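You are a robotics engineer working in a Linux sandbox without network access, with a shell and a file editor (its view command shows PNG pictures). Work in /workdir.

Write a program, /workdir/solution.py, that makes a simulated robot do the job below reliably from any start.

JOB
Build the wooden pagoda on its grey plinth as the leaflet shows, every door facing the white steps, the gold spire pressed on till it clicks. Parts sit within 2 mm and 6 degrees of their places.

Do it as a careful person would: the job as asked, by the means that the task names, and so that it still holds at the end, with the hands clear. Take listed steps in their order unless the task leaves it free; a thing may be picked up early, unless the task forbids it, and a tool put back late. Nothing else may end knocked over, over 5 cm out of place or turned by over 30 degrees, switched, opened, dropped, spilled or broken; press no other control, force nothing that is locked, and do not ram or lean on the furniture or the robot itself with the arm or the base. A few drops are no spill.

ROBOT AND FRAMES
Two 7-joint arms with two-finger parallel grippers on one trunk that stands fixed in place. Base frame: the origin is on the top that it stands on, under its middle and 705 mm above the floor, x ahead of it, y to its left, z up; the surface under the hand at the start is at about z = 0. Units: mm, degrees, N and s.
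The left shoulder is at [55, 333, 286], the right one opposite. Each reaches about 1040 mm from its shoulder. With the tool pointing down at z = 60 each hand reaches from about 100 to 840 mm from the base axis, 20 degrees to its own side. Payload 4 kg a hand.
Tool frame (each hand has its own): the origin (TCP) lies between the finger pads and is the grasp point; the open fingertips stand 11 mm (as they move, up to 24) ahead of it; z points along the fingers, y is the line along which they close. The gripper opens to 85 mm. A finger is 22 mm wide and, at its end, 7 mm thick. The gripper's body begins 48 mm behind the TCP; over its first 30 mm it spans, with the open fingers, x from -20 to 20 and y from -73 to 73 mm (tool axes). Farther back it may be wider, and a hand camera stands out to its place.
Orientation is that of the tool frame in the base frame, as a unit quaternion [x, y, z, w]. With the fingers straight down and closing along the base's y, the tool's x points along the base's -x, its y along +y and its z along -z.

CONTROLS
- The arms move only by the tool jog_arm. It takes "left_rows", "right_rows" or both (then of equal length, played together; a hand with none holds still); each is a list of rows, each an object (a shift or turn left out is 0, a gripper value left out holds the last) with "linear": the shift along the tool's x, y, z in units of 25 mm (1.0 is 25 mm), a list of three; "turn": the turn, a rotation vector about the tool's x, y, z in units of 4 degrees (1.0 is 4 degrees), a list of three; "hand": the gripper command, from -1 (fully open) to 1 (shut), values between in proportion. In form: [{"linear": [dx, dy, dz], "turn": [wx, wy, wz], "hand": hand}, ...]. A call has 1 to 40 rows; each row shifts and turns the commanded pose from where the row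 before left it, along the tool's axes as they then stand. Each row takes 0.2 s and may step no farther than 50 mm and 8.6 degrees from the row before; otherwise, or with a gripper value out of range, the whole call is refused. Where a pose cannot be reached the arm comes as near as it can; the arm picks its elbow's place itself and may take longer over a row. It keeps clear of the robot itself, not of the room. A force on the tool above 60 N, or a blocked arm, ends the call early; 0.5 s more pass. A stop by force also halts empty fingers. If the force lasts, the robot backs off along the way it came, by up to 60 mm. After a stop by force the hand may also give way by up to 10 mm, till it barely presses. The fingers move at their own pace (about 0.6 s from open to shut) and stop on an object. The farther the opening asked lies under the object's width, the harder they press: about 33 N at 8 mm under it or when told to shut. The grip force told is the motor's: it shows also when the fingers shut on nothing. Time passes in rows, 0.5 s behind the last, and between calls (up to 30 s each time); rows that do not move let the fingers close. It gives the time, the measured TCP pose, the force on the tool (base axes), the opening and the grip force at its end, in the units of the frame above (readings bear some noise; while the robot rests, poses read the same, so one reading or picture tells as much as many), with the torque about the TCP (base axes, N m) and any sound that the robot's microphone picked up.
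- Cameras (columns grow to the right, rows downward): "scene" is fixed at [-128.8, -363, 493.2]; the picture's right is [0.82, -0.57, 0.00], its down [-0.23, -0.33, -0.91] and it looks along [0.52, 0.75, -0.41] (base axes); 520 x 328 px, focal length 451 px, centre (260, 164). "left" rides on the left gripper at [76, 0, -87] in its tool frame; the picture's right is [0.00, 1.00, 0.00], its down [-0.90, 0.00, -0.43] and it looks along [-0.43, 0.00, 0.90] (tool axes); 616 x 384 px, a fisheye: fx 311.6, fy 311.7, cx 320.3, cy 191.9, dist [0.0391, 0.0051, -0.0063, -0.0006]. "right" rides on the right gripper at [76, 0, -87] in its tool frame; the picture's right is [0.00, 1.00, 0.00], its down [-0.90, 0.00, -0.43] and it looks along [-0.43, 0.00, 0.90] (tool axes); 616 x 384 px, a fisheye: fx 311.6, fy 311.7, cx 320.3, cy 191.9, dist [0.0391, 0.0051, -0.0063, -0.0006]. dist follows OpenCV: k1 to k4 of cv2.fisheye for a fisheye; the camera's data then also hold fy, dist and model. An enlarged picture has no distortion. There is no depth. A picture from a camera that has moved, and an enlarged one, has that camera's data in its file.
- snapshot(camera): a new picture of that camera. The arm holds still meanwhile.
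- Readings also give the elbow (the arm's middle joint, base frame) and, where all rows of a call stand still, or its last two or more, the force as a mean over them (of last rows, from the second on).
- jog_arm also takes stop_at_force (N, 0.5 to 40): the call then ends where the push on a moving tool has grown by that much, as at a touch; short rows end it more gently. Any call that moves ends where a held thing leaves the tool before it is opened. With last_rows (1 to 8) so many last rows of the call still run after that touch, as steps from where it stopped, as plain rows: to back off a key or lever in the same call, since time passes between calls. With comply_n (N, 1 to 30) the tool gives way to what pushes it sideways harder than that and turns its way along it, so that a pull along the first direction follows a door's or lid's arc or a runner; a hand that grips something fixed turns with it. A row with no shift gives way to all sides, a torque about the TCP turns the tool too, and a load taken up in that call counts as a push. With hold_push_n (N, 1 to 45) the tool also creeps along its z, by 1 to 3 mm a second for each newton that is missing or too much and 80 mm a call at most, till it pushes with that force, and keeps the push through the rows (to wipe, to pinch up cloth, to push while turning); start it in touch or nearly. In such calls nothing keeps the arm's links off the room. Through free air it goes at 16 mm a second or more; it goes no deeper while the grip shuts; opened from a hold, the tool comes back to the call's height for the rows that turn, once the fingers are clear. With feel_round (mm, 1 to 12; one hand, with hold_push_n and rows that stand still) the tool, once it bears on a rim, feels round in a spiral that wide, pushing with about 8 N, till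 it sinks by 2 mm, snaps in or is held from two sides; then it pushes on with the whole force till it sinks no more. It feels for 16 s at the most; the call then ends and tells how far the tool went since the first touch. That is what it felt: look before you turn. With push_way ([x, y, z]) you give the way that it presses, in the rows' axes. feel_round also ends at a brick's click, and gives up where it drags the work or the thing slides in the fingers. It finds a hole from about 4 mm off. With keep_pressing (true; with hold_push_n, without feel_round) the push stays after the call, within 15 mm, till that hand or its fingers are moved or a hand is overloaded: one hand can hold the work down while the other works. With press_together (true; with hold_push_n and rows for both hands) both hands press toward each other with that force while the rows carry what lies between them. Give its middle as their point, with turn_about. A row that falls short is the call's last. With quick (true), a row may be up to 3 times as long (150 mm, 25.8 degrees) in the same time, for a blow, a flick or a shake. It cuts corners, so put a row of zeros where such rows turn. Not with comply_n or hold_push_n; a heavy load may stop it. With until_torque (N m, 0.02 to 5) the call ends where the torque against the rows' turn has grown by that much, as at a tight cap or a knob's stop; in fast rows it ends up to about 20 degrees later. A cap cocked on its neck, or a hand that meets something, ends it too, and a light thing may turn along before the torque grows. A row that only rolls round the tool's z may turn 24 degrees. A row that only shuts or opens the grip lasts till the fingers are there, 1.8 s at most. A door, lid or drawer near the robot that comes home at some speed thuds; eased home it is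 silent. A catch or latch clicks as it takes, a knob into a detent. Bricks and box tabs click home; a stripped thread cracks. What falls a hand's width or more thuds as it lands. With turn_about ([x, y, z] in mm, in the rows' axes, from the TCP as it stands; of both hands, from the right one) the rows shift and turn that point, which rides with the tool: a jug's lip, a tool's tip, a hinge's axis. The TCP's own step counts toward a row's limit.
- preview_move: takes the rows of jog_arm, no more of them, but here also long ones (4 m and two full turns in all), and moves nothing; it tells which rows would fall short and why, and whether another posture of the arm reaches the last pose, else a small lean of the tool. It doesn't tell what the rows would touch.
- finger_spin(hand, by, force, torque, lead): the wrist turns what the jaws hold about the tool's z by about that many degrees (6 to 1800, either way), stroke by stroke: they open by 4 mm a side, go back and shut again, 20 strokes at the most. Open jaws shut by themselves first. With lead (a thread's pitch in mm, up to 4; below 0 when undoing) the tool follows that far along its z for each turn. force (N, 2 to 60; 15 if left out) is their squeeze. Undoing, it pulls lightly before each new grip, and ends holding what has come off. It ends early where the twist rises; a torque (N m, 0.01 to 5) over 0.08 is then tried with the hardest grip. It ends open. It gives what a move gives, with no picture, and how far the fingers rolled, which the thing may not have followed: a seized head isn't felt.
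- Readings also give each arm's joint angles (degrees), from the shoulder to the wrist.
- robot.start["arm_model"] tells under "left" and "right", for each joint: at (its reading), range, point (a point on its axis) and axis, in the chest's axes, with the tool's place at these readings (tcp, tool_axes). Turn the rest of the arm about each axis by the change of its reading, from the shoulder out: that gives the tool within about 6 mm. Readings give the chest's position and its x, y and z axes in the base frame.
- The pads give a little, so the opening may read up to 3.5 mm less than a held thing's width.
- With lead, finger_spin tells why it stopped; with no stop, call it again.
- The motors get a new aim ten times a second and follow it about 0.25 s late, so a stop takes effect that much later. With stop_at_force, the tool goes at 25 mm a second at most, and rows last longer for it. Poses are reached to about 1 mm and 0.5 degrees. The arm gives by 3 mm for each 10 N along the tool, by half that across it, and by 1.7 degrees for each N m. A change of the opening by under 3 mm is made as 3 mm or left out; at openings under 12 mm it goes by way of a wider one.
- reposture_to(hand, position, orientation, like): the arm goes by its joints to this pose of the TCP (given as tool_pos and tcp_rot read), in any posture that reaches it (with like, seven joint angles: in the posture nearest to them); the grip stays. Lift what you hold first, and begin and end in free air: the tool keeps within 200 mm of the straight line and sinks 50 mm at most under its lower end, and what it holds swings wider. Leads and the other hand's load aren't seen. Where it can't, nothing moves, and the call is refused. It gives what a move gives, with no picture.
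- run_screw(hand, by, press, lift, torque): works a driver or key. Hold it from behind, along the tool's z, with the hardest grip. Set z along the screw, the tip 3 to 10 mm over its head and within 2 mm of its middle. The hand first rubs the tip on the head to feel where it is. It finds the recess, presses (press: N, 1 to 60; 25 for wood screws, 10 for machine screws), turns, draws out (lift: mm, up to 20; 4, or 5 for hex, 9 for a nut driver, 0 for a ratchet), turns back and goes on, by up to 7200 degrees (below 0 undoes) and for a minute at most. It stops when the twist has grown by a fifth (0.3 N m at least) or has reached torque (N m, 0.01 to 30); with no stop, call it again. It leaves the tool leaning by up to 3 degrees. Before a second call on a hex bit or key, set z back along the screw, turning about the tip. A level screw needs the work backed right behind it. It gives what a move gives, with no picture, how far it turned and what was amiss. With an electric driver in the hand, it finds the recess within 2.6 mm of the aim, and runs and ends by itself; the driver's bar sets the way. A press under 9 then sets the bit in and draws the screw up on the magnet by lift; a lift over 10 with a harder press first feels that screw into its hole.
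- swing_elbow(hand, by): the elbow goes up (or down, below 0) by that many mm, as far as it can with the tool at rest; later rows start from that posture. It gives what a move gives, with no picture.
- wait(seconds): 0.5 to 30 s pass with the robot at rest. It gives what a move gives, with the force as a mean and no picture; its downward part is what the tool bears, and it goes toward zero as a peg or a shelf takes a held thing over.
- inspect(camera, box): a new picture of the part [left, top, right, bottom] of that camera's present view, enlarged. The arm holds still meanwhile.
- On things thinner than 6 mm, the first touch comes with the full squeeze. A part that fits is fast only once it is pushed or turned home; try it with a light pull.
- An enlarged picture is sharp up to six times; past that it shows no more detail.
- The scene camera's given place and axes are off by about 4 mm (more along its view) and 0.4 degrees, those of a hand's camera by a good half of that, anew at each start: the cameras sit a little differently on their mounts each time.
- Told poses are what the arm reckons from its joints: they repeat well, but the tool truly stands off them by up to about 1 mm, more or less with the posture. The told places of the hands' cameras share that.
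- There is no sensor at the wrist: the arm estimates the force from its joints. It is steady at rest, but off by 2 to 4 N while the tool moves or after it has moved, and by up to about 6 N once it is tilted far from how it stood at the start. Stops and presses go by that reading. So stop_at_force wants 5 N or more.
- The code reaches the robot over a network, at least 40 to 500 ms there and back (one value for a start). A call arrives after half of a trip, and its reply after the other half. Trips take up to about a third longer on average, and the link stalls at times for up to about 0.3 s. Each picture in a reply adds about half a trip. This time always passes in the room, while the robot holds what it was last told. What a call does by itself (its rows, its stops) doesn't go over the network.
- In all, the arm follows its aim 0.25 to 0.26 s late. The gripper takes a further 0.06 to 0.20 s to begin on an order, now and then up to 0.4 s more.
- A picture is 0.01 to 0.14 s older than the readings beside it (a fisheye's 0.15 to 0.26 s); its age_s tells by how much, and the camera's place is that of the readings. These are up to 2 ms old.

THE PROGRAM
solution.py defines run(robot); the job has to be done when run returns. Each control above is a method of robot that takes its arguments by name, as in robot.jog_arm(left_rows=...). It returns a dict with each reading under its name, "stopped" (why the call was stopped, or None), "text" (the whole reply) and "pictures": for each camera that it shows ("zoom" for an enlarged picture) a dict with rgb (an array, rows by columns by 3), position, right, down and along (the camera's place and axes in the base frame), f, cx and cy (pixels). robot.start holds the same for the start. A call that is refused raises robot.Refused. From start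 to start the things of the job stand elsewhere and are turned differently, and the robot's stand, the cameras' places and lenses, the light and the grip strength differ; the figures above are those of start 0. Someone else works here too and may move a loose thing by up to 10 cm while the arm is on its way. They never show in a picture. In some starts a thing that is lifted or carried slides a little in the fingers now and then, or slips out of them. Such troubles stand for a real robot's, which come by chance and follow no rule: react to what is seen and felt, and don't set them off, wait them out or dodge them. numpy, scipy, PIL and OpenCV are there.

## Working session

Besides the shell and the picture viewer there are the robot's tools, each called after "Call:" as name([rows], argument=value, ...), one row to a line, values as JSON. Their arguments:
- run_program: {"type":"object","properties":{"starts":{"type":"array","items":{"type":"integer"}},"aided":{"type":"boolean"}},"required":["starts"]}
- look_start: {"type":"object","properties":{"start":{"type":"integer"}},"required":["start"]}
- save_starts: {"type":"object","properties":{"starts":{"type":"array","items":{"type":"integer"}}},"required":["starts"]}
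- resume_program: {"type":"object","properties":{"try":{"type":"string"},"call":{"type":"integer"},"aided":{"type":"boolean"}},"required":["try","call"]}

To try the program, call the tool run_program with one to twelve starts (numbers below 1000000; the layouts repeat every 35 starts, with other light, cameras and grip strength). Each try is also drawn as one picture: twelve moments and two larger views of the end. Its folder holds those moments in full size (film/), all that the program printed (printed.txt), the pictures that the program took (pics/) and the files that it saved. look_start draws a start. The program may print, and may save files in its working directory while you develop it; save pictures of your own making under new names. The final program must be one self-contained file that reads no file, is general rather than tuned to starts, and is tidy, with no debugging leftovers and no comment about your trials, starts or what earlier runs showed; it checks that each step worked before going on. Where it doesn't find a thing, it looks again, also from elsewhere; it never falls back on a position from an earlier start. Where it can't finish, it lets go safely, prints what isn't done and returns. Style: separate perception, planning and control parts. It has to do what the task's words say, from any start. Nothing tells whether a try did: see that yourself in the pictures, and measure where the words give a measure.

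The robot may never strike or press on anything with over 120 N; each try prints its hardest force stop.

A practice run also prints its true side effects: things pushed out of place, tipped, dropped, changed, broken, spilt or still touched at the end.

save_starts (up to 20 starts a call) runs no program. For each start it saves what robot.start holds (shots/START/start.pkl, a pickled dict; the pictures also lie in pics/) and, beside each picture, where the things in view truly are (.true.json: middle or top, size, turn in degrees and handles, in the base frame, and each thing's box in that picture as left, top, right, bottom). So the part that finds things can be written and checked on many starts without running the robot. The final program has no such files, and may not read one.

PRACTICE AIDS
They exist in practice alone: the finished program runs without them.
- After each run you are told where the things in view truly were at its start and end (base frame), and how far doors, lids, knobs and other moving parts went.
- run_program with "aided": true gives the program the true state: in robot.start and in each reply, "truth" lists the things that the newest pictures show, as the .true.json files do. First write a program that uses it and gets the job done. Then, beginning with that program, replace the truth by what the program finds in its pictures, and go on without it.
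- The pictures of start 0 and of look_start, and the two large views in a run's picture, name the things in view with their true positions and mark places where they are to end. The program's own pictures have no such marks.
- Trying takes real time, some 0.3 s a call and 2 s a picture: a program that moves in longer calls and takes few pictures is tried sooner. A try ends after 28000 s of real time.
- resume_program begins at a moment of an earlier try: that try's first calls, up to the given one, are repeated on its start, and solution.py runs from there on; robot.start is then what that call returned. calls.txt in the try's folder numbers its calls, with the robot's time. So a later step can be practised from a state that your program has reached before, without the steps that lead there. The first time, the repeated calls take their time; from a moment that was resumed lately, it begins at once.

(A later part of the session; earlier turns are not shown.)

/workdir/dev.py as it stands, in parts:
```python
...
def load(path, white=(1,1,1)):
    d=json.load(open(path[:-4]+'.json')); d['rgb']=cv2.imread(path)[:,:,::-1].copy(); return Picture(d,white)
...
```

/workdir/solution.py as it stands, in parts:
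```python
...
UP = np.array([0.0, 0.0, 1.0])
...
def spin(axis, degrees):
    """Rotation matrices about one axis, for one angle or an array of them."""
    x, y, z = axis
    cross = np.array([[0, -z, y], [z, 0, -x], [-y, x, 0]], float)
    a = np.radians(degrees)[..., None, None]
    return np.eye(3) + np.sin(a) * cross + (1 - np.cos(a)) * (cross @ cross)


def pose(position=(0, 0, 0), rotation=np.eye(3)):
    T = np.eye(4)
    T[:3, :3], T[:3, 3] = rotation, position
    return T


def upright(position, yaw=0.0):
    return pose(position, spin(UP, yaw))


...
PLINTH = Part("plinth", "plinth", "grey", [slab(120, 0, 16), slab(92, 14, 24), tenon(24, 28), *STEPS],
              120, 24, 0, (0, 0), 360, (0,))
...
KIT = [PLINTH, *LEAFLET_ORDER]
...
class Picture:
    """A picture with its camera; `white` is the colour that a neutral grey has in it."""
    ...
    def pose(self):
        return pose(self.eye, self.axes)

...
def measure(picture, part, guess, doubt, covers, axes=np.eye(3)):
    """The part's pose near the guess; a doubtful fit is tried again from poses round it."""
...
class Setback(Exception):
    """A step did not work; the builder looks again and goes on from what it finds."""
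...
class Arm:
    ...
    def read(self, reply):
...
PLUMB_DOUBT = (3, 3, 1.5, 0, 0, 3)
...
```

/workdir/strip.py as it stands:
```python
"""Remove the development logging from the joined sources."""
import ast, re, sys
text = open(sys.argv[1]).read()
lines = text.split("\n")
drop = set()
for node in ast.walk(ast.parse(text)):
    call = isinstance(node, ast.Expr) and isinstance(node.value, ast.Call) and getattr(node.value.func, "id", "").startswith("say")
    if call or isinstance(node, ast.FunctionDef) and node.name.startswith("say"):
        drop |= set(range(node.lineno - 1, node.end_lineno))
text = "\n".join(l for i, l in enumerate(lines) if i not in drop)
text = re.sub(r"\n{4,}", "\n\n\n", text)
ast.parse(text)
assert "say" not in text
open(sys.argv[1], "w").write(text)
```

View /workdir/runs/036_start1067/film.png

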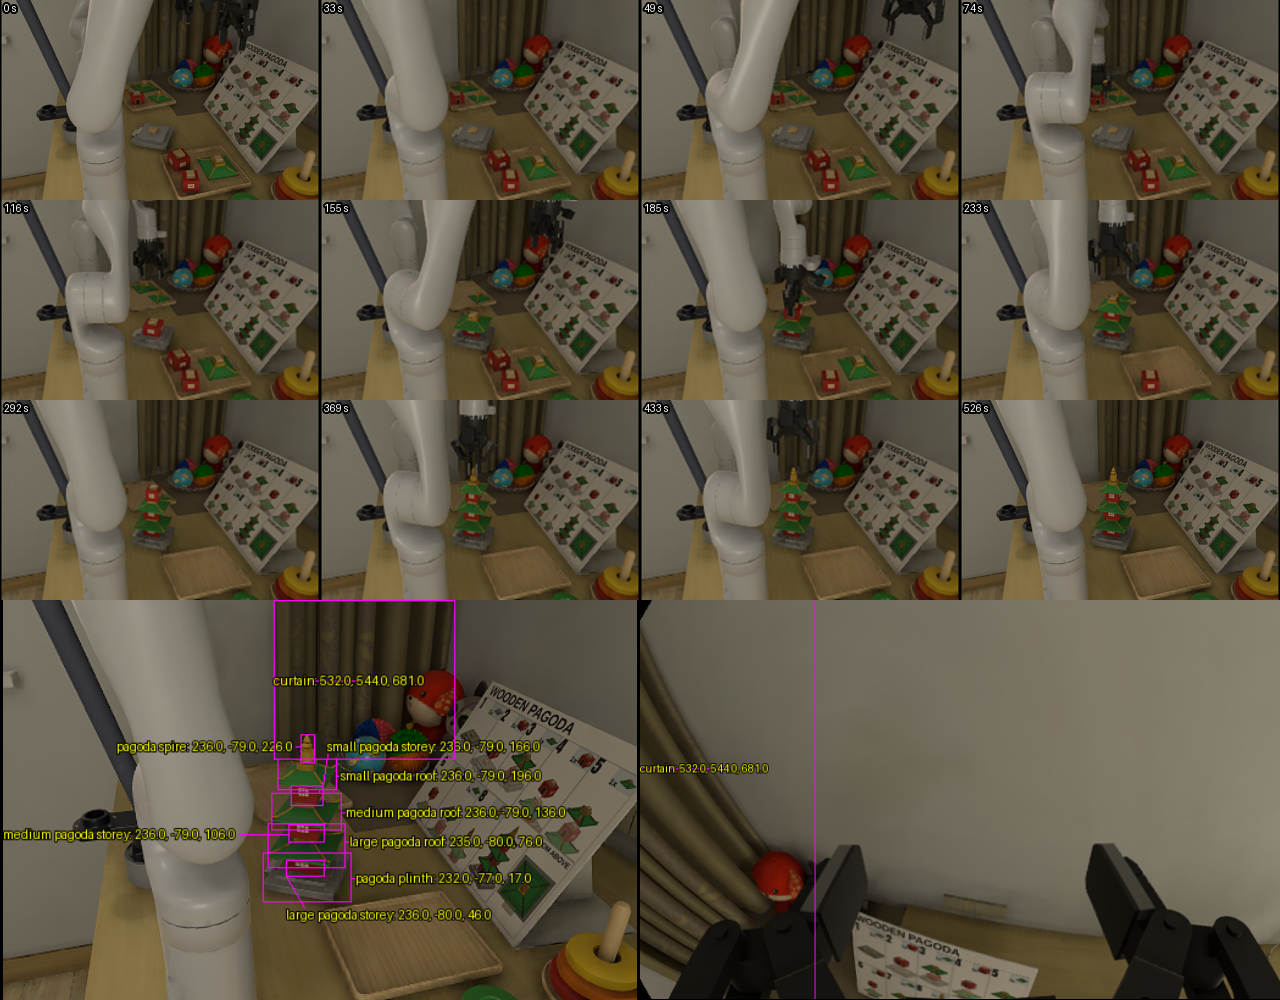

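```bash
cd /workdir && sed -n 1612,1934p solution.py; grep -n "PLUMB" solution.py
```

```text
PLUMB_LIMIT = 1.0               # how far the upper roofs may stand off the axis
PLUMB_GAIN = 1.3                # the arm and the pads give way by part of a small shift
SPIRE_SHOULDER = 19.5
SPIRE_PUSHES = (16, 24, 32, 40)


class Builder:
    """Puts the parts on the tower in the leaflet's order, and checks each one."""

    def __init__(self, robot):
        self.mover = Mover(robot)
        self.scout = Scout(self.mover)
        self.arms, self.room, self.places = self.mover.arms, self.mover.room, self.mover.room.places
        self.tower = [PLINTH]
        self.foot, self.front = np.zeros(3), 0.0
        self.surveyed, self.clicked = False, False
        self.plumb_checks = PLUMB_CHECKS

    # ----- the tower -----
    def seat(self):
        """Where the next part has to sit."""
        return upright(self.foot + UP * sum(part.seat for part in self.tower), self.front)

    def note_tower(self):
        """Set the whole tower by where its top part was last seen, unless that has come off."""
        top = self.tower[-1]
        T, height = self.places[top], sum(part.seat for part in self.tower[:-1])
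        if top is not PLINTH and (abs(T[2, 3] - height) > 6 or tilt_of(T) > 4):
            self.tower.pop()
            raise Setback(f"the {top.name} no longer sits on the tower")
        if top.period:
            self.front += wrap(yaw_of(T) - self.front, top.period)
        self.foot = T[:3, 3] - UP * height
        for k, part in enumerate(self.tower):
            self.room.note(part, upright(self.foot + UP * sum(one.seat for one in self.tower[:k]), self.front))
            if part.kind == "storey":
                self.scout.walls[part] = ["door", "window", "window", "window"]

    def sits(self, part):
        """Whether the part, as last seen, is home on top of the tower and faces the right way."""
        T = self.places[part]
        off = (T - self.seat())[:3, 3]
        if part is SPIRE:
            return self.clicked and np.linalg.norm(off) < 8
        turn = wrap(yaw_of(T) - self.front, 360 if part.kind == "storey" else part.period)
        home = np.linalg.norm(off[:2]) < 18 and abs(off[2]) < 3.5 and tilt_of(T) < 3
        return home and abs(turn) < 6 and self.scout.knows_front(part)

    # ----- taking and leaving -----
    def stopovers(self, part, now):
        return plan_stopovers(self.room, part, now, seats_like(part, self.seat()))

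    def fetch(self, part):
        """Take the part in a grip that suits its seat or, failing that, a place for a new grip."""
        before = self.places[part]
        arm = None
        if self.scout.knows_front(part):
            arm, load = plan_transfer(self.room, part, mounting_grips(part), seats_like(part, self.seat()))
        if arm is None:
            arm, load = plan_transfer(self.room, part, righting_grips(part, before), *self.stopovers(part, before))
        if arm is None:
            self.scout.lose(part, before)
            raise Setback(f"no hand can take the {part.name} as it lies")
        T = self.grasp(arm, load)
        if T is not None:
            shift = plan_escape(self.room, arm, T)
            if shift.any():
                arm.move(shifted(arm.tool, shift), 5, stop_at_force=10)
            arm.move(raised(arm.tool, 30), 10)
            if not self.scout.measure_load(arm):
                self.room.tried.append(load.tool_for(before))
                self.set_down(arm)

    def grasp(self, arm, load):
        """Close the fingers on a part; gives its pose just before, or None if it has been moved."""
        part, before = load.part, self.places[load.part]
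        self.mover.travel(arm, raised(load.tool_for(before), LOOK_HEIGHT))
        T = self.scout.locate(arm, part)
        if np.linalg.norm((T - before)[:3, 3]) > 15 or np.linalg.norm(turn_between(before, T)) > 10:
            return None
        goal = load.tool_for(T)
        self.room.tried.append(goal)
        arm.move(drawn_back(goal, 40), opening=load.width + GRIP_PLAY)
        arm.move(goal, 4, stop_at_force=8)
        if np.linalg.norm((arm.tool - goal)[:3, 3]) > 4:
            raise Setback(f"the fingers met something on their way to the {part.name}")
        if in_view(self.room, arm, arm.tool, apply(T, part.shell), [part]).mean() > 0.5:
            T = self.scout.measure_between_fingers(arm, part)
            arm.move(load.tool_for(T))
        arm.grip(0)
        grip, tolerance = inverse(arm.tool) @ T, 4
        if on_edge(part, T):
            flats = eave_grips(part, (0,)).poses
            grip, tolerance = min(flats, key=lambda flat: np.linalg.norm(turn_between(flat, grip))), 8
        if abs(arm.opening - load.width) > tolerance:
            arm.grip(load.width + GRIP_PLAY)
            raise Setback(f"the fingers did not close squarely on the {part.name}")
        del self.places[part]
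        arm.load, arm.heard_click = Load(part, grip, load.width), False
        self.room.tried.pop()
        return T

    def release(self, arm):
        """Let go of the load, tip a roof from its edge onto its underside, draw off and see how it has come to rest."""
        part, width, T = arm.load.part, arm.load.width, arm.carried
        self.room.note(part, settled(part, T))
        arm.load = None
        arm.grip(width + GRIP_PLAY)
        if on_edge(part, T):
            arm.move(shifted(arm.tool, -0.8 * part.width * unit(T[:3, 2] * (1, 1, 0))), 5, stop_at_force=6)
        self.mover.withdraw(arm)
        self.scout.locate(arm, part, LOOSE_DOUBT)

    def set_down(self, arm):
        """Lower the load straight down till something bears it, and let go."""
        arm.move(raised(arm.tool, -arm.load.part.foot(arm.carried) - 15), 2.5, stop_at_force=7)
        self.release(arm)

    def put_aside(self, arm):
        goal = plan_goal(self.room, arm, *self.stopovers(arm.load.part, arm.carried))
        if goal is None:
            self.room.tried.append(raised(arm.tool, -30))
            return self.set_down(arm)
        self.mover.travel(arm, arm.load.tool_for(raised(goal, 35)))
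        self.scout.measure_load(arm)
        arm.move(arm.load.tool_for(raised(goal, 15)), 8)
        self.set_down(arm)

    # ----- mounting -----
    def sight_tower(self, arm, seat):
        """Carry the load to where the camera sees the tower's top past it, and measure that."""
        top, tool = self.tower[-1], arm.load.tool_for(seat)
        aside = unit(tool[:3, 1] * [1, 1, 0])
        ahead = np.cross(aside, UP)
        shifts = [x * ahead + y * aside + (TENON + z) * UP
                  for x in range(-105, 106, 15) for y in range(-120, 121, 20) for z in (30, 55)]
        body = apply(self.places[top], top.shell)
        peg = apply(self.places[top], top.corners[top.corners[:, 2] >= top.seat])

        def worth(_, T):
            seen = [in_view(self.room, arm, T, points, self.tower).mean() for points in (body, peg)]
            askew = np.linalg.norm((apply(T, arm.eye) - seat[:3, 3])[:2])
            away = np.linalg.norm((T - tool)[:3, 3])
            return min(seen[0], 0.6 if top is PLINTH else 0.85) + seen[1] - askew / 400 - away / 1000

        _, view = plan_view(self.room, [arm], np.array([shifted(tool, shift) for shift in shifts]), worth)
        if view is None:
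            raise Setback("the tower cannot be seen past the load")
        self.mover.travel(arm, view)
        arm.pause()
        self.scout.locate(arm, top)
        self.note_tower()

    def insert(self, arm, seat):
        """Bring the load over its seat and down onto it; whether it went home."""
        def height():
            return arm.carried[2, 3] - seat[2, 3]

        arm.move(arm.load.tool_for(raised(seat, TENON + 22)), 20)
        arm.move(arm.load.tool_for(raised(seat, TENON + 10)), 5, stop_at_force=10)
        if not self.scout.measure_load(arm):
            return False
        reply = arm.move(arm.load.tool_for(raised(seat, TENON + 2)), 3, stop_at_force=8)
        if not reply["stopped"]:
            arm.move(arm.load.tool_for(raised(seat, -7)), 1.5, stop_at_force=8)
        if 3 < height() < TENON + 3 and not arm.heard_click:
            arm.feel_in(10)
        if abs(height()) > 2.5:
            self.scout.measure_load(arm)
        if arm.load.part is SPIRE:
            return -3 < height() < 5 and self.press_spire(arm)
        return abs(height()) < 3

    def press_spire(self, arm):
        """Take the spire anew with the fingertips on its shoulder, and press ever harder till it clicks."""
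        if not arm.heard_click:
            T, arm.load = arm.carried, None
            self.room.note(SPIRE, T)
            arm.grip(SPIRE.grip_width + GRIP_PLAY)
            tips = apply(arm.tool, UP * fingertip(SPIRE.grip_width))
            arm.move(raised(arm.tool, T[2, 3] + SPIRE_SHOULDER - tips[2]), 5)
            arm.grip(0)
            del self.places[SPIRE]
            arm.load, start = Load(SPIRE, inverse(arm.tool) @ T, SPIRE.grip_width), arm.tool
            for push in SPIRE_PUSHES:
                if not arm.heard_click:
                    arm.move(raised(start, -0.35 * push - 8), 1.0, stop_at_force=push)
            if not arm.heard_click:
                arm.follow([arm.tool] * 10, hold_push_n=45, push_way=(-arm.tool[2, :3]).tolist())
        self.clicked = arm.heard_click
        return self.clicked

    @staticmethod
    def slide_to(arm, point):
        """Shift a seated load sideways within the play of the joints under it."""
        for _ in range(3):
            shift = (point - arm.carried[:3, 3]) * (1, 1, 0)
            if np.linalg.norm(shift) > 0.35:
                arm.move(shifted(arm.tool, shift))

    def mount(self, arm):
        """Set the load on the tower; False if that cannot be done in this grip."""
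        part = arm.load.part
        for _ in range(4):
            seat = plan_goal(self.room, arm, seats_like(part, self.seat()))
            if seat is None or not self.scout.knows_front(part) or arm.load.lean > MOUNTING_LEAN[part.kind] + 5:
                return False
            before = self.seat()
            self.sight_tower(arm, seat)
            if np.linalg.norm((self.seat() - before)[:3, 3]) > 15 or not self.scout.measure_load(arm):
                continue
            seat = self.seat() @ inverse(before) @ seat
            if self.insert(arm, seat):
                arm.move(arm.load.tool_for(raised(seat, arm.carried[2, 3] - seat[2, 3] + 1)))
                self.release(arm)
                return True
            arm.move(raised(arm.tool, 30), 10)
        return False

    def plumb(self):
        """Measure how far the play of the joints has set the upper roofs off the axis, and shift them back."""
        self.plumb_checks -= 1
        top, offsets = self.tower[-1], []
        roofs = [part for part in self.tower if part.kind == "roof"]
        arm, views = plan_opposite_views(self.room, self.places[PLINTH][:3, 3])
        for view in views:
            self.mover.travel(arm, view)
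            arm.pause()
            self.scout.locate(arm, top)
            self.note_tower()
            self.room.note(SPIRE, self.seat())
            offsets.append(self.scout.measure_offset(arm, roofs[-2:]))
        offset = sum(offsets, np.zeros(3)) / 2
        if np.linalg.norm(offset) < PLUMB_LIMIT:
            self.plumb_checks = 0
            return
        arm, load = plan_transfer(self.room, top, mounting_grips(top), [self.places[top]])
        T = self.grasp(arm, load) if arm else None
        if T is not None:
            self.tower.pop()
            if self.scout.measure_load(arm):
                self.slide_to(arm, T[:3, 3] - PLUMB_GAIN * offset)
            self.release(arm)

    # ----- the whole job -----
    def survey(self):
        self.surveyed = True
        self.mover.unfold()
        self.scout.survey()
        if PLINTH in self.places:
            self.note_tower()

    def step(self):
        """Do the next thing that the state of the work calls for."""
        top, part = self.tower[-1], KIT[len(self.tower)]
        holder = next((arm for arm in self.arms if arm.load), None)
        if not self.surveyed:
            self.survey()
        elif holder:
            if holder.load.part is not part or top not in self.places or not self.mount(holder):
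                self.put_aside(holder)
        elif top not in self.places:
            self.scout.search(top)
            self.note_tower()
        elif part not in self.places:
            self.scout.search(part)
        elif part is SPIRE and self.sits(part) and self.plumb_checks:
            self.plumb()
        elif self.sits(part):
            self.tower.append(part)
            self.note_tower()
            self.room.tried.clear()
        elif not self.scout.knows_front(part) and tilt_of(self.places[part]) < 15:
            self.scout.find_door(part)
        else:
            self.fetch(part)

    def recover(self, trouble):
        """Take note of a lost part, and get the hands clear of whatever they were at."""
        if isinstance(trouble, Slip):
            self.scout.lose(trouble.part, upright(trouble.pose[:3, 3] * (1, 1, 0)))
        for arm in self.arms:
            if arm.load and arm.load.part is SPIRE and arm.heard_click:
                self.clicked = True
                self.release(arm)
            elif arm.load:
                self.scout.measure_load(arm)
                if self.room.clearance(arm, arm.joints[None], arm.opening, arm.load, floor=TRAY_RIM)[0] < 12:
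                    arm.move(raised(arm.tool, 25), 10)
            elif arm.opening < OPEN - 3:
                self.mover.withdraw(arm)

    def finish(self):
        """Set down what is still held, and take the hands away."""
        for arm in self.arms:
            if arm.load:
                    self.set_down(arm)
        for arm in self.arms * 2:
                self.mover.rest(arm)
        missing = [part.name for part in KIT[len(self.tower):]]
        print(f"Not done: the {', the '.join(missing)}." if missing else "The pagoda is built.")

    def build(self):
        """Step on till the pagoda stands; whatever goes wrong, look again and go on from what is found."""
        steps, trouble = collections.Counter(), None
        while len(self.tower) < len(KIT) and steps[len(self.tower)] < PATIENCE:
            steps[len(self.tower)] += 1
            try:
                if trouble:
                    trouble, pending = None, trouble
                    self.recover(pending)
                self.step()
            except Exception as setback:
                print(f"Setback: {setback}.")
                steps[len(self.tower)] += 2
                trouble = setback
        self.finish()


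def run(robot):
    Builder(robot).build()
1383:PLUMB_DOUBT = (3, 3, 1.5, 0, 0, 3)
1583:        low, *high = (measure(picture, part, self.places[part], PLUMB_DOUBT, arm.covers() + self.room.bodies([part]))
1611:PLUMB_CHECKS = 4
1612:PLUMB_LIMIT = 1.0               # how far the upper roofs may stand off the axis
1613:PLUMB_GAIN = 1.3                # the arm and the pads give way by part of a small shift
1628:        self.plumb_checks = PLUMB_CHECKS
1845:        if np.linalg.norm(offset) < PLUMB_LIMIT:
1853:                self.slide_to(arm, T[:3, 3] - PLUMB_GAIN * offset)
```

```bash
cd /workdir && cat > t19.py <<'EOF'
import sys, json, glob, numpy as np
from PIL import Image
from solution import *
np.set_printoptions(suppress=True, precision=1)
d, x, y, yaw = "runs/036_start1067", 232, -77, -122
foot = np.array([x, y, 0]) + spin(UP, yaw) @ (0, 4.5, 0)
print("foot", foot)
places = [upright(foot + UP * sum(p.seat for p in KIT[:k]), yaw) for k in range(len(KIT))]
for n in (252,253,257,258,277,278,281,282,301,302,306,307,325,326,329,330):
    f = f"{d}/pics/{n:03d}_zoom.png"
    data = json.load(open(f[:-4] + ".json")); data["rgb"] = np.array(Image.open(f).convert("RGB"))
    pic = Picture(data)
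    bodies = lambda part: [(p.solids + p.extras, T) for p, T in zip(KIT, places) if p is not part]
    s = [measure(pic, KIT[k], places[k], PLUMB_DOUBT, bodies(KIT[k])) for k in (0, 2, 4, 6)]
    print(n, np.array(data["position"]), np.array([(one.pose - s[0].pose)[:2, 3] for one in s[1:]]).ravel(), [round(one.agreement,2) for one in s])
EOF
timeout 500 python t19.py; for d in runs/03[2-6]_start*; do echo "$d $(tail -1 $d/calls.txt | awk '{print $1,$2}') waits=$(grep -c ' wait' $d/calls.txt)"; done
```

```text
foot [235.8 -79.4   0. ]
252 [111.2  42.6 359.7] [-0.1  2.9 -1.5  3.8 -0.7  3.7] [0.0, np.float64(1.0), np.float64(1.0), np.float64(1.0)]
253 [111.2  42.6 359.7] [-0.  -0.1  0.2 -0.2  0.8 -0.2] [np.float64(0.95), np.float64(1.0), np.float64(1.0), np.float64(0.99)]
257 [ 360.2 -206.3  359.6] [ 8.2 -4.8  9.4 -5.5  9.9 -5.8] [np.float64(0.46), np.float64(1.0), np.float64(1.0), np.float64(0.99)]
258 [ 360.2 -206.3  359.6] [ 0.9 -0.2  1.4 -0.6  1.9 -1. ] [np.float64(0.94), np.float64(1.0), np.float64(0.99), np.float64(0.99)]
277 [111.5  43.5 360.2] [ 1.1  2.8 -0.4  4.3  0.6  4.3] [0.0, np.float64(1.0), np.float64(1.0), np.float64(1.0)]
278 [111.5  43.5 360.2] [-0.  -0.   0.2  0.4  1.1  0.5] [np.float64(0.97), np.float64(1.0), np.float64(1.0), np.float64(1.0)]
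281 [ 359.9 -204.6  359.9] [ 2.8 -1.3  4.  -1.4  4.7 -1.6] [0.0, np.float64(1.0), np.float64(1.0), np.float64(0.98)]
282 [ 359.9 -204.6  359.9] [ 0.8 -0.1  1.3  0.1  2.1 -0.1] [np.float64(0.97), np.float64(1.0), np.float64(0.99), np.float64(0.97)]
301 [111.5  43.5 360.4] [ 0.1  3.1 -1.4  4.6 -0.3  4.8] [0.0, np.float64(1.0), np.float64(1.0), np.float64(1.0)]
302 [111.5  43.5 360.4] [-0.   0.   0.3  0.4  1.2  0.7] [np.float64(0.98), np.float64(1.0), np.float64(0.98), np.float64(0.99)]
306 [ 360.2 -204.9  360.1] [ 3.9 -2.7  5.2 -2.8  5.9 -2.8] [0.0, np.float64(1.0), np.float64(1.0), np.float64(0.97)]
307 [ 360.2 -204.9  360.1] [ 0.9 -0.1  1.4  0.1  2.1  0.1] [np.float64(0.97), np.float64(1.0), np.float64(0.98), np.float64(0.96)]
325 [111.4  43.6 359.7] [ 1.   2.9 -0.2  4.3  0.6  4.4] [0.0, np.float64(1.0), np.float64(1.0), np.float64(1.0)]
326 [111.4  43.7 359.6] [-0.   0.   0.2  0.4  0.9  0.7] [np.float64(0.98), np.float64(1.0), np.float64(0.98), np.float64(0.99)]
329 [ 360.  -205.1  359.8] [ 2.9 -2.3  4.3 -2.4  4.7 -2.4] [0.0, np.float64(1.0), np.float64(1.0), np.float64(0.99)]
330 [ 360.  -205.1  359.8] [ 1.  -0.2  1.4  0.1  2.   0.1] [np.float64(0.91), np.float64(1.0), np.float64(0.97), np.float64(0.97)]
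runs/032_start100 288 482.9 waits=23
runs/032_start101 273 457.8 waits=21
runs/032_start102 261 470.5 waits=20
runs/032_start103 258 442.3 waits=19
runs/032_start104 262 553.8 waits=22
runs/032_start105 250 382.1 waits=20
runs/032_start106 324 550.2 waits=26
runs/032_start107 249 411.9 waits=21
runs/032_start108 266 433.9 waits=21
runs/032_start109 254 496.5 waits=21
runs/032_start110 228 395.4 waits=17
runs/032_start99 257 524.9 waits=18
runs/033_start111 282 520.0 waits=22
runs/033_start112 250 411.0 waits=20
runs/033_start113 247 471.5 waits=20
runs/033_start114 271 438.6 waits=22
runs/033_start115 275 458.2 waits=22
runs/033_start116 271 445.2 waits=22
runs/033_start117 254 468.4 waits=20
runs/033_start118 255 435.2 waits=20
runs/033_start119 245 365.2 waits=20
runs/033_start120 259 407.0 waits=20
runs/033_start121 238 387.4 waits=18
runs/033_start122 245 457.6 waits=20
runs/034_start1033 289 483.1 waits=22
runs/034_start1034 235 389.9 waits=15
runs/034_start1035 214 375.4 waits=13
runs/034_start1036 246 450.9 waits=16
runs/034_start1037 243 421.1 waits=16
runs/034_start1038 234 443.7 waits=14
runs/034_start1039 218 384.4 waits=14
runs/034_start1040 304 556.0 waits=20
runs/034_start1041 231 412.0 waits=14
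runs/034_start1042 238 455.6 waits=15
runs/034_start1043 219 368.8 waits=13
runs/034_start1044 260 529.0 waits=15
runs/035_start1045 254 373.5 waits=16
runs/035_start1046 263 448.2 waits=16
runs/035_start1047 247 431.9 waits=16
runs/035_start1048 229 420.8 waits=14
runs/035_start1049 233 407.9 waits=15
runs/035_start1050 235 358.7 waits=15
runs/035_start1051 250 439.3 waits=16
runs/035_start1052 229 392.8 waits=16
runs/035_start1053 252 438.1 waits=15
runs/035_start1054 215 328.9 waits=14
runs/035_start1055 214 367.6 waits=13
runs/035_start1056 263 497.5 waits=16
runs/036_start1057 249 414.6 waits=15
runs/036_start1058 266 443.7 waits=18
runs/036_start1059 218 335.7 waits=14
runs/036_start1060 225 393.9 waits=14
runs/036_start1061 230 435.9 waits=14
runs/036_start1062 224 382.0 waits=13
runs/036_start1063 242 420.3 waits=14
runs/036_start1064 230 344.9 waits=15
runs/036_start1065 221 361.5 waits=13
runs/036_start1066 215 406.1 waits=14
runs/036_start1067 308 525.5 waits=20
runs/036_start1068 228 368.8 waits=15
```

View /workdir/runs/036_start1062/film.png

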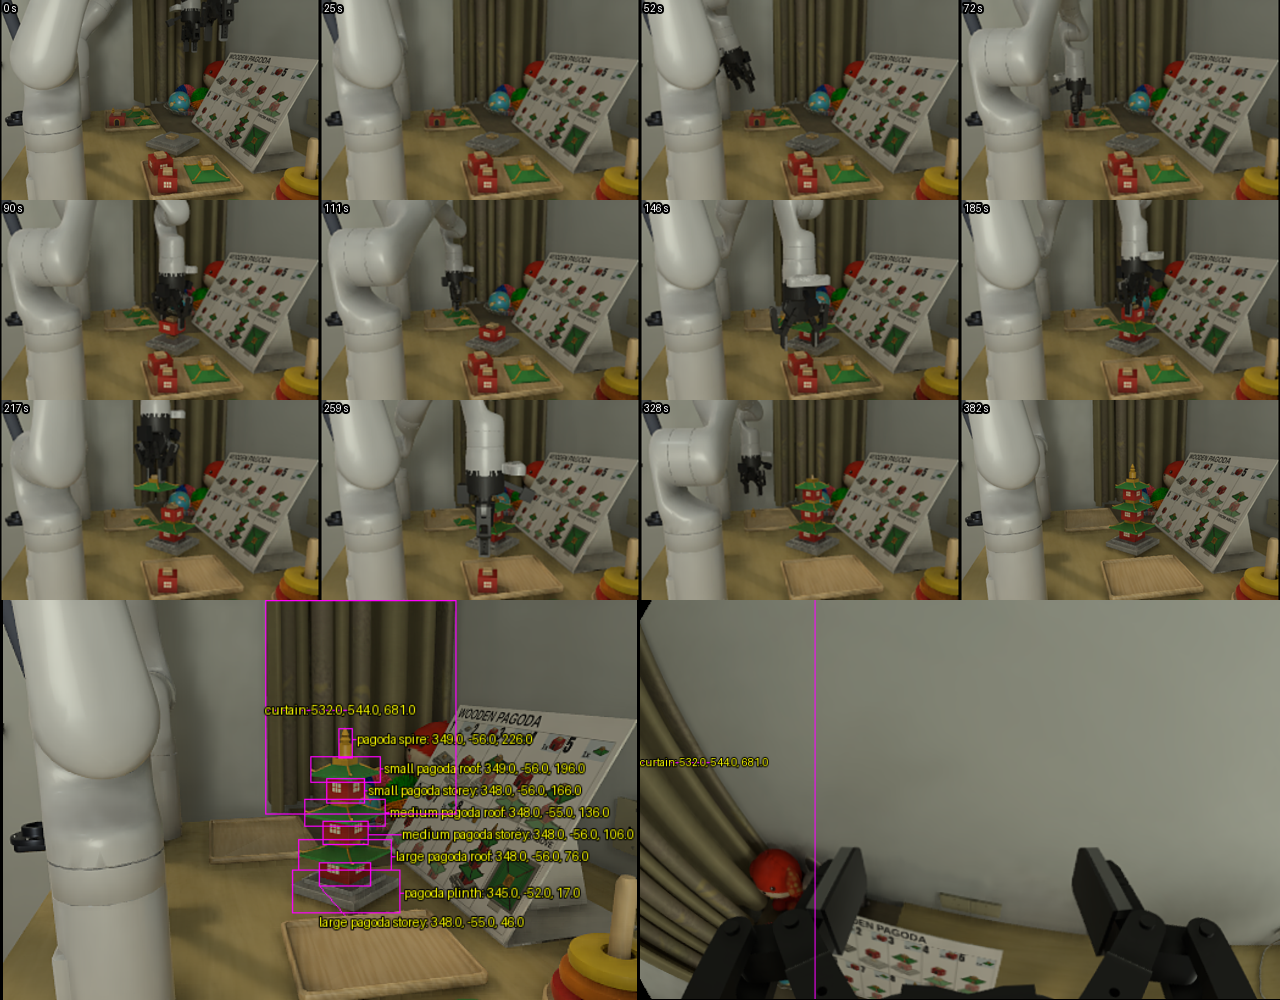

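```bash
cd /workdir && sed -n 1578,1590p solution.py && cat > t20.py <<'EOF'
import sys, json, glob, numpy as np
from PIL import Image
from solution import *
np.set_printoptions(suppress=True, precision=1)
d, x, y, yaw = "runs/036_start1062", 345, -52, -142
foot = np.array([x, y, 0]) + spin(UP, yaw) @ (0, 4.5, 0)
print("foot", foot)
places = [upright(foot + UP * sum(p.seat for p in KIT[:k]), yaw) for k in range(len(KIT))]
for f in sorted(glob.glob(d + "/pics/*zoom*.png"))[-5:]:
    data = json.load(open(f[:-4] + ".json")); data["rgb"] = np.array(Image.open(f).convert("RGB"))
    pic = Picture(data)
    bodies = lambda part: [(p.solids + p.extras, T) for p, T in zip(KIT, places) if p is not part]
    s = [measure(pic, KIT[k], places[k], PLUMB_DOUBT, bodies(KIT[k])) for k in (0, 2, 4, 6)]
    print(f[-12:], np.array(data["position"]), s[0].pose[:3,3], np.array([(one.pose - s[0].pose)[:2, 3] for one in s[1:]]).ravel(), [round(float(one.agreement),2) for one in s])
EOF
timeout 500 python t20.py; cat runs/036_start1062/printed.txt; tail -14 runs/036_start1062/calls.txt; cat mk.sh; ls src
```

```text
        return sighting.pose

    def measure_offset(self, arm, parts):
        """How far these parts of the tower stand off the plinth's axis on average, as one picture shows it."""
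        picture = arm.zoom(np.vstack([part.at(self.places[part]) for part in (PLINTH, *parts)]), 5)
        low, *high = (measure(picture, part, self.places[part], PLUMB_DOUBT, arm.covers() + self.room.bodies([part]))
                      for part in (PLINTH, *parts))
        if min(sighting.agreement for sighting in (low, *high)) < 0.65:
            raise Setback("the tower's lean could not be made out")
        return np.mean([(sighting.pose - low.pose)[:3, 3] for sighting in high], 0) * (1, 1, 0)

    def measure_load(self, arm):
        """Measure how the part sits in the fingers; False if that cannot be made out."""
foot [347.8 -55.5   0. ]
248_zoom.png [400.3 -14.9 400.9] [347.8 -55.5   0. ] [ 0.   0.   0.   0.  -2.7 -0.4] [0.0, 0.0, 0.0, 1.0]
252_zoom.png [223.5  66.6 359.5] [347.  -58.    4.7] [ 0.3  2.1 -0.4 -0.8  1.4 -1.8] [0.0, 1.0, 0.91, 0.92]
253_zoom.png [223.5  66.6 359.5] [346.9 -59.5  -4. ] [ 0.1  1.7  1.1 -0.5  1.9 -0.9] [0.94, 0.85, 1.0, 0.92]
256_zoom.png [ 472.1 -181.2  359.7] [343.4 -46.7  -0.3] [ 4.8 -8.5  4.4 -6.3  3.1 -5.5] [0.0, 1.0, 0.94, 1.0]
257_zoom.png [ 472.1 -181.2  359.7] [345.9 -51.   -4.2] [ 0.3 -0.7  1.9 -1.4  0.3 -0.9] [0.9, 1.0, 0.84, 1.0]
The pagoda is built.
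211 355.3 s jog_arm
212 356.4 s jog_arm
213 357.9 s jog_arm
214 358.0 s inspect
215 363.3 s reposture_to
216 364.3 s wait
217 364.4 s inspect
218 364.8 s inspect
219 374.1 s reposture_to
220 375.2 s wait
221 375.2 s inspect
222 375.6 s inspect
223 378.5 s reposture_to
224 382.0 s reposture_to
#!/bin/sh
cd /workdir && cat src/[a-h]*.py > solution.py
if [ "$1" = final ]; then python strip.py solution.py; else cat z_debug.py >> solution.py; fi
python -c "import ast;ast.parse(open('solution.py').read())" && wc -l solution.py
a_geometry.py
b_shapes.py
c0_picture.py
c1_fit.py
c2_find.py
d_kinematics.py
e_plan.py
f_arm.py
g_move.py
g_scout.py
h_build.py
```

```bash
cd /workdir && cp solution.py solution_final_v1.py.bak && ./mk.sh final >/dev/null && cmp solution.py solution_final_v1.py.bak && echo "rebuild identical"; sed -n 1,16p src/h_build.py; grep -n "plumb\|PLUMB" src/*.py; sed -n '/^def plan_opposite_views/,/^$/p' solution.py; sed -n '/def plumb/,/# ----- the whole/p;/def finish/,/def build/p' src/h_build.py
```

```text
rebuild identical


PATIENCE = 45                   # steps that one part may cost; a setback counts as three
PLUMB_CHECKS = 4
PLUMB_LIMIT = 1.0               # how far the upper roofs may stand off the axis
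PLUMB_GAIN = 1.3                # the arm and the pads give way by part of a small shift
SPIRE_SHOULDER = 19.5
SPIRE_PUSHES = (16, 24, 32, 40)


class Builder:
    """Puts the parts on the tower in the leaflet's order, and checks each one."""

    def __init__(self, robot):
        self.mover = Mover(robot)
        self.scout = Scout(self.mover)
src/g_scout.py:8:PLUMB_DOUBT = (3, 3, 1.5, 0, 0, 3)
src/g_scout.py:216:        low, *high = (measure(picture, part, self.places[part], PLUMB_DOUBT, arm.covers() + self.room.bodies([part]))
src/h_build.py:4:PLUMB_CHECKS = 4
src/h_build.py:5:PLUMB_LIMIT = 1.0               # how far the upper roofs may stand off the axis
src/h_build.py:6:PLUMB_GAIN = 1.3                # the arm and the pads give way by part of a small shift
src/h_build.py:21:        self.plumb_checks = PLUMB_CHECKS
src/h_build.py:234:    def plumb(self):
src/h_build.py:236:        self.plumb_checks -= 1
src/h_build.py:248:        say("PLUMB", offset.round(1))
src/h_build.py:249:        if np.linalg.norm(offset) < PLUMB_LIMIT:
src/h_build.py:250:            self.plumb_checks = 0
src/h_build.py:257:                self.slide_to(arm, T[:3, 3] - PLUMB_GAIN * offset)
src/h_build.py:282:        elif part is SPIRE and self.sits(part) and self.plumb_checks:
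src/h_build.py:283:            self.plumb()
def plan_opposite_views(room, foot):
    """An arm, and two tool poses from which it sees the whole tower from opposite sides; or (None, [])."""
    pairs = np.array([[upright(foot, yaw + side) @ pose((distance, 0, 275), tool_axes(180)) for side in (0, 180)]
                      for yaw in range(0, 180, 15) for distance in (100, 70)])
    costs = np.array([room.strain(arm, pairs.reshape(-1, 4, 4), OPEN).reshape(-1, 2).sum(1) for arm in room.arms])
    arm, pair = np.unravel_index(costs.argmin(), costs.shape)
    return (room.arms[arm], pairs[pair]) if np.isfinite(costs.min()) else (None, [])

    def plumb(self):
        """Measure how far the play of the joints has set the upper roofs off the axis, and shift them back."""
        self.plumb_checks -= 1
        top, offsets = self.tower[-1], []
        roofs = [part for part in self.tower if part.kind == "roof"]
        arm, views = plan_opposite_views(self.room, self.places[PLINTH][:3, 3])
        for view in views:
            self.mover.travel(arm, view)
            arm.pause()
            self.scout.locate(arm, top)
            self.note_tower()
            self.room.note(SPIRE, self.seat())
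            offsets.append(self.scout.measure_offset(arm, roofs[-2:]))
        offset = sum(offsets, np.zeros(3)) / 2
        say("PLUMB", offset.round(1))
        if np.linalg.norm(offset) < PLUMB_LIMIT:
            self.plumb_checks = 0
            return
        arm, load = plan_transfer(self.room, top, mounting_grips(top), [self.places[top]])
        T = self.grasp(arm, load) if arm else None
        if T is not None:
            self.tower.pop()
            if self.scout.measure_load(arm):
                self.slide_to(arm, T[:3, 3] - PLUMB_GAIN * offset)
            self.release(arm)

    # ----- the whole job -----
    def finish(self):
        """Set down what is still held, and take the hands away."""
        for arm in self.arms:
            if arm.load:
                    self.set_down(arm)
        for arm in self.arms * 2:
                self.mover.rest(arm)
        missing = [part.name for part in KIT[len(self.tower):]]
        print(f"Not done: the {', the '.join(missing)}." if missing else "The pagoda is built.")

    def build(self):
```

```bash
cd /workdir && python - <<'EOF'
p='src/h_build.py'; s=open(p).read()
def rep(a,b):
    global s
    assert s.count(a)==1,(a,s.count(a)); s=s.replace(a,b)
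rep("""PLUMB_CHECKS = 4
PLUMB_LIMIT = 1.0               # how far the upper roofs may stand off the axis
""","""PLACE_TOLERANCE = 2.0           # how far the job lets a part sit from its place
PLUMB_CHECKS = 5                # the last one only measures
PLUMB_LIMIT = 1.0               # upper roofs that stand farther off the axis are shifted back
""")
rep("""        self.plumb_checks = PLUMB_CHECKS
""","""        self.plumb_checks, self.off_axis = PLUMB_CHECKS, None
""")
rep("""        self.plumb_checks -= 1
        top, offsets""","""        self.plumb_checks, self.off_axis = self.plumb_checks - 1, None
        top, offsets""")
rep("""self.places[PLINTH][:3, 3])
        for view in views:
""","""self.places[PLINTH][:3, 3])
        if arm is None:
            raise Setback("no hand can view the tower from opposite sides")
        for view in views:
""")
rep("""        offset = sum(offsets, np.zeros(3)) / 2
""","""        offset = np.mean(offsets, 0)
""")
rep("""        if np.linalg.norm(offset) < PLUMB_LIMIT:
            self.plumb_checks = 0
            return
""","""        if np.linalg.norm(offset) < PLUMB_LIMIT or not self.plumb_checks:
            self.plumb_checks, self.off_axis = 0, np.linalg.norm(offset)
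            return
""")
rep("""        missing = [part.name for part in KIT[len(self.tower):]]
        print(f"Not done: the {', the '.join(missing)}." if missing else "The pagoda is built.")
""","""        print(self.report())

    def report(self):
        missing = [part.name for part in KIT[len(self.tower):]]
        if missing:
            return f"Not done: the {', the '.join(missing)}."
        if self.off_axis is None:
            return "Not done: all parts are on, but whether the pagoda stands true could not be measured."
        verdict = "The pagoda is built" if self.off_axis <= PLACE_TOLERANCE else "Not done: the pagoda is not true"
        return f"{verdict}; its upper roofs stand {self.off_axis:.1f} mm off the plinth's axis."
""")
open(p,'w').write(s)
EOF
./mk.sh final && diff solution_final_v1.py.bak solution.py; python -c "import solution"; awk 'length>120' solution.py | wc -l
```

```text
1945 solution.py
1611,1612c1611,1613
< PLUMB_CHECKS = 4
< PLUMB_LIMIT = 1.0               # how far the upper roofs may stand off the axis
---
> PLACE_TOLERANCE = 2.0           # how far the job lets a part sit from its place
> PLUMB_CHECKS = 5                # the last one only measures
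> PLUMB_LIMIT = 1.0               # upper roofs that stand farther off the axis are shifted back
1628c1629
<         self.plumb_checks = PLUMB_CHECKS
---
>         self.plumb_checks, self.off_axis = PLUMB_CHECKS, None
1833c1834
<         self.plumb_checks -= 1
---
>         self.plumb_checks, self.off_axis = self.plumb_checks - 1, None
1836a1838,1839
>         if arm is None:
>             raise Setback("no hand can view the tower from opposite sides")
1844,1846c1847,1849
<         offset = sum(offsets, np.zeros(3)) / 2
<         if np.linalg.norm(offset) < PLUMB_LIMIT:
<             self.plumb_checks = 0
---
>         offset = np.mean(offsets, 0)
>         if np.linalg.norm(offset) < PLUMB_LIMIT or not self.plumb_checks:
>             self.plumb_checks, self.off_axis = 0, np.linalg.norm(offset)
1912a1916,1918
>         print(self.report())
> 
>     def report(self):
1914c1920,1925
<         print(f"Not done: the {', the '.join(missing)}." if missing else "The pagoda is built.")
---
>         if missing:
>             return f"Not done: the {', the '.join(missing)}."
>         if self.off_axis is None:
>             return "Not done: all parts are on, but whether the pagoda stands true could not be measured."
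>         verdict = "The pagoda is built" if self.off_axis <= PLACE_TOLERANCE else "Not done: the pagoda is not true"
>         return f"{verdict}; its upper roofs stand {self.off_axis:.1f} mm off the plinth's axis."
0
```

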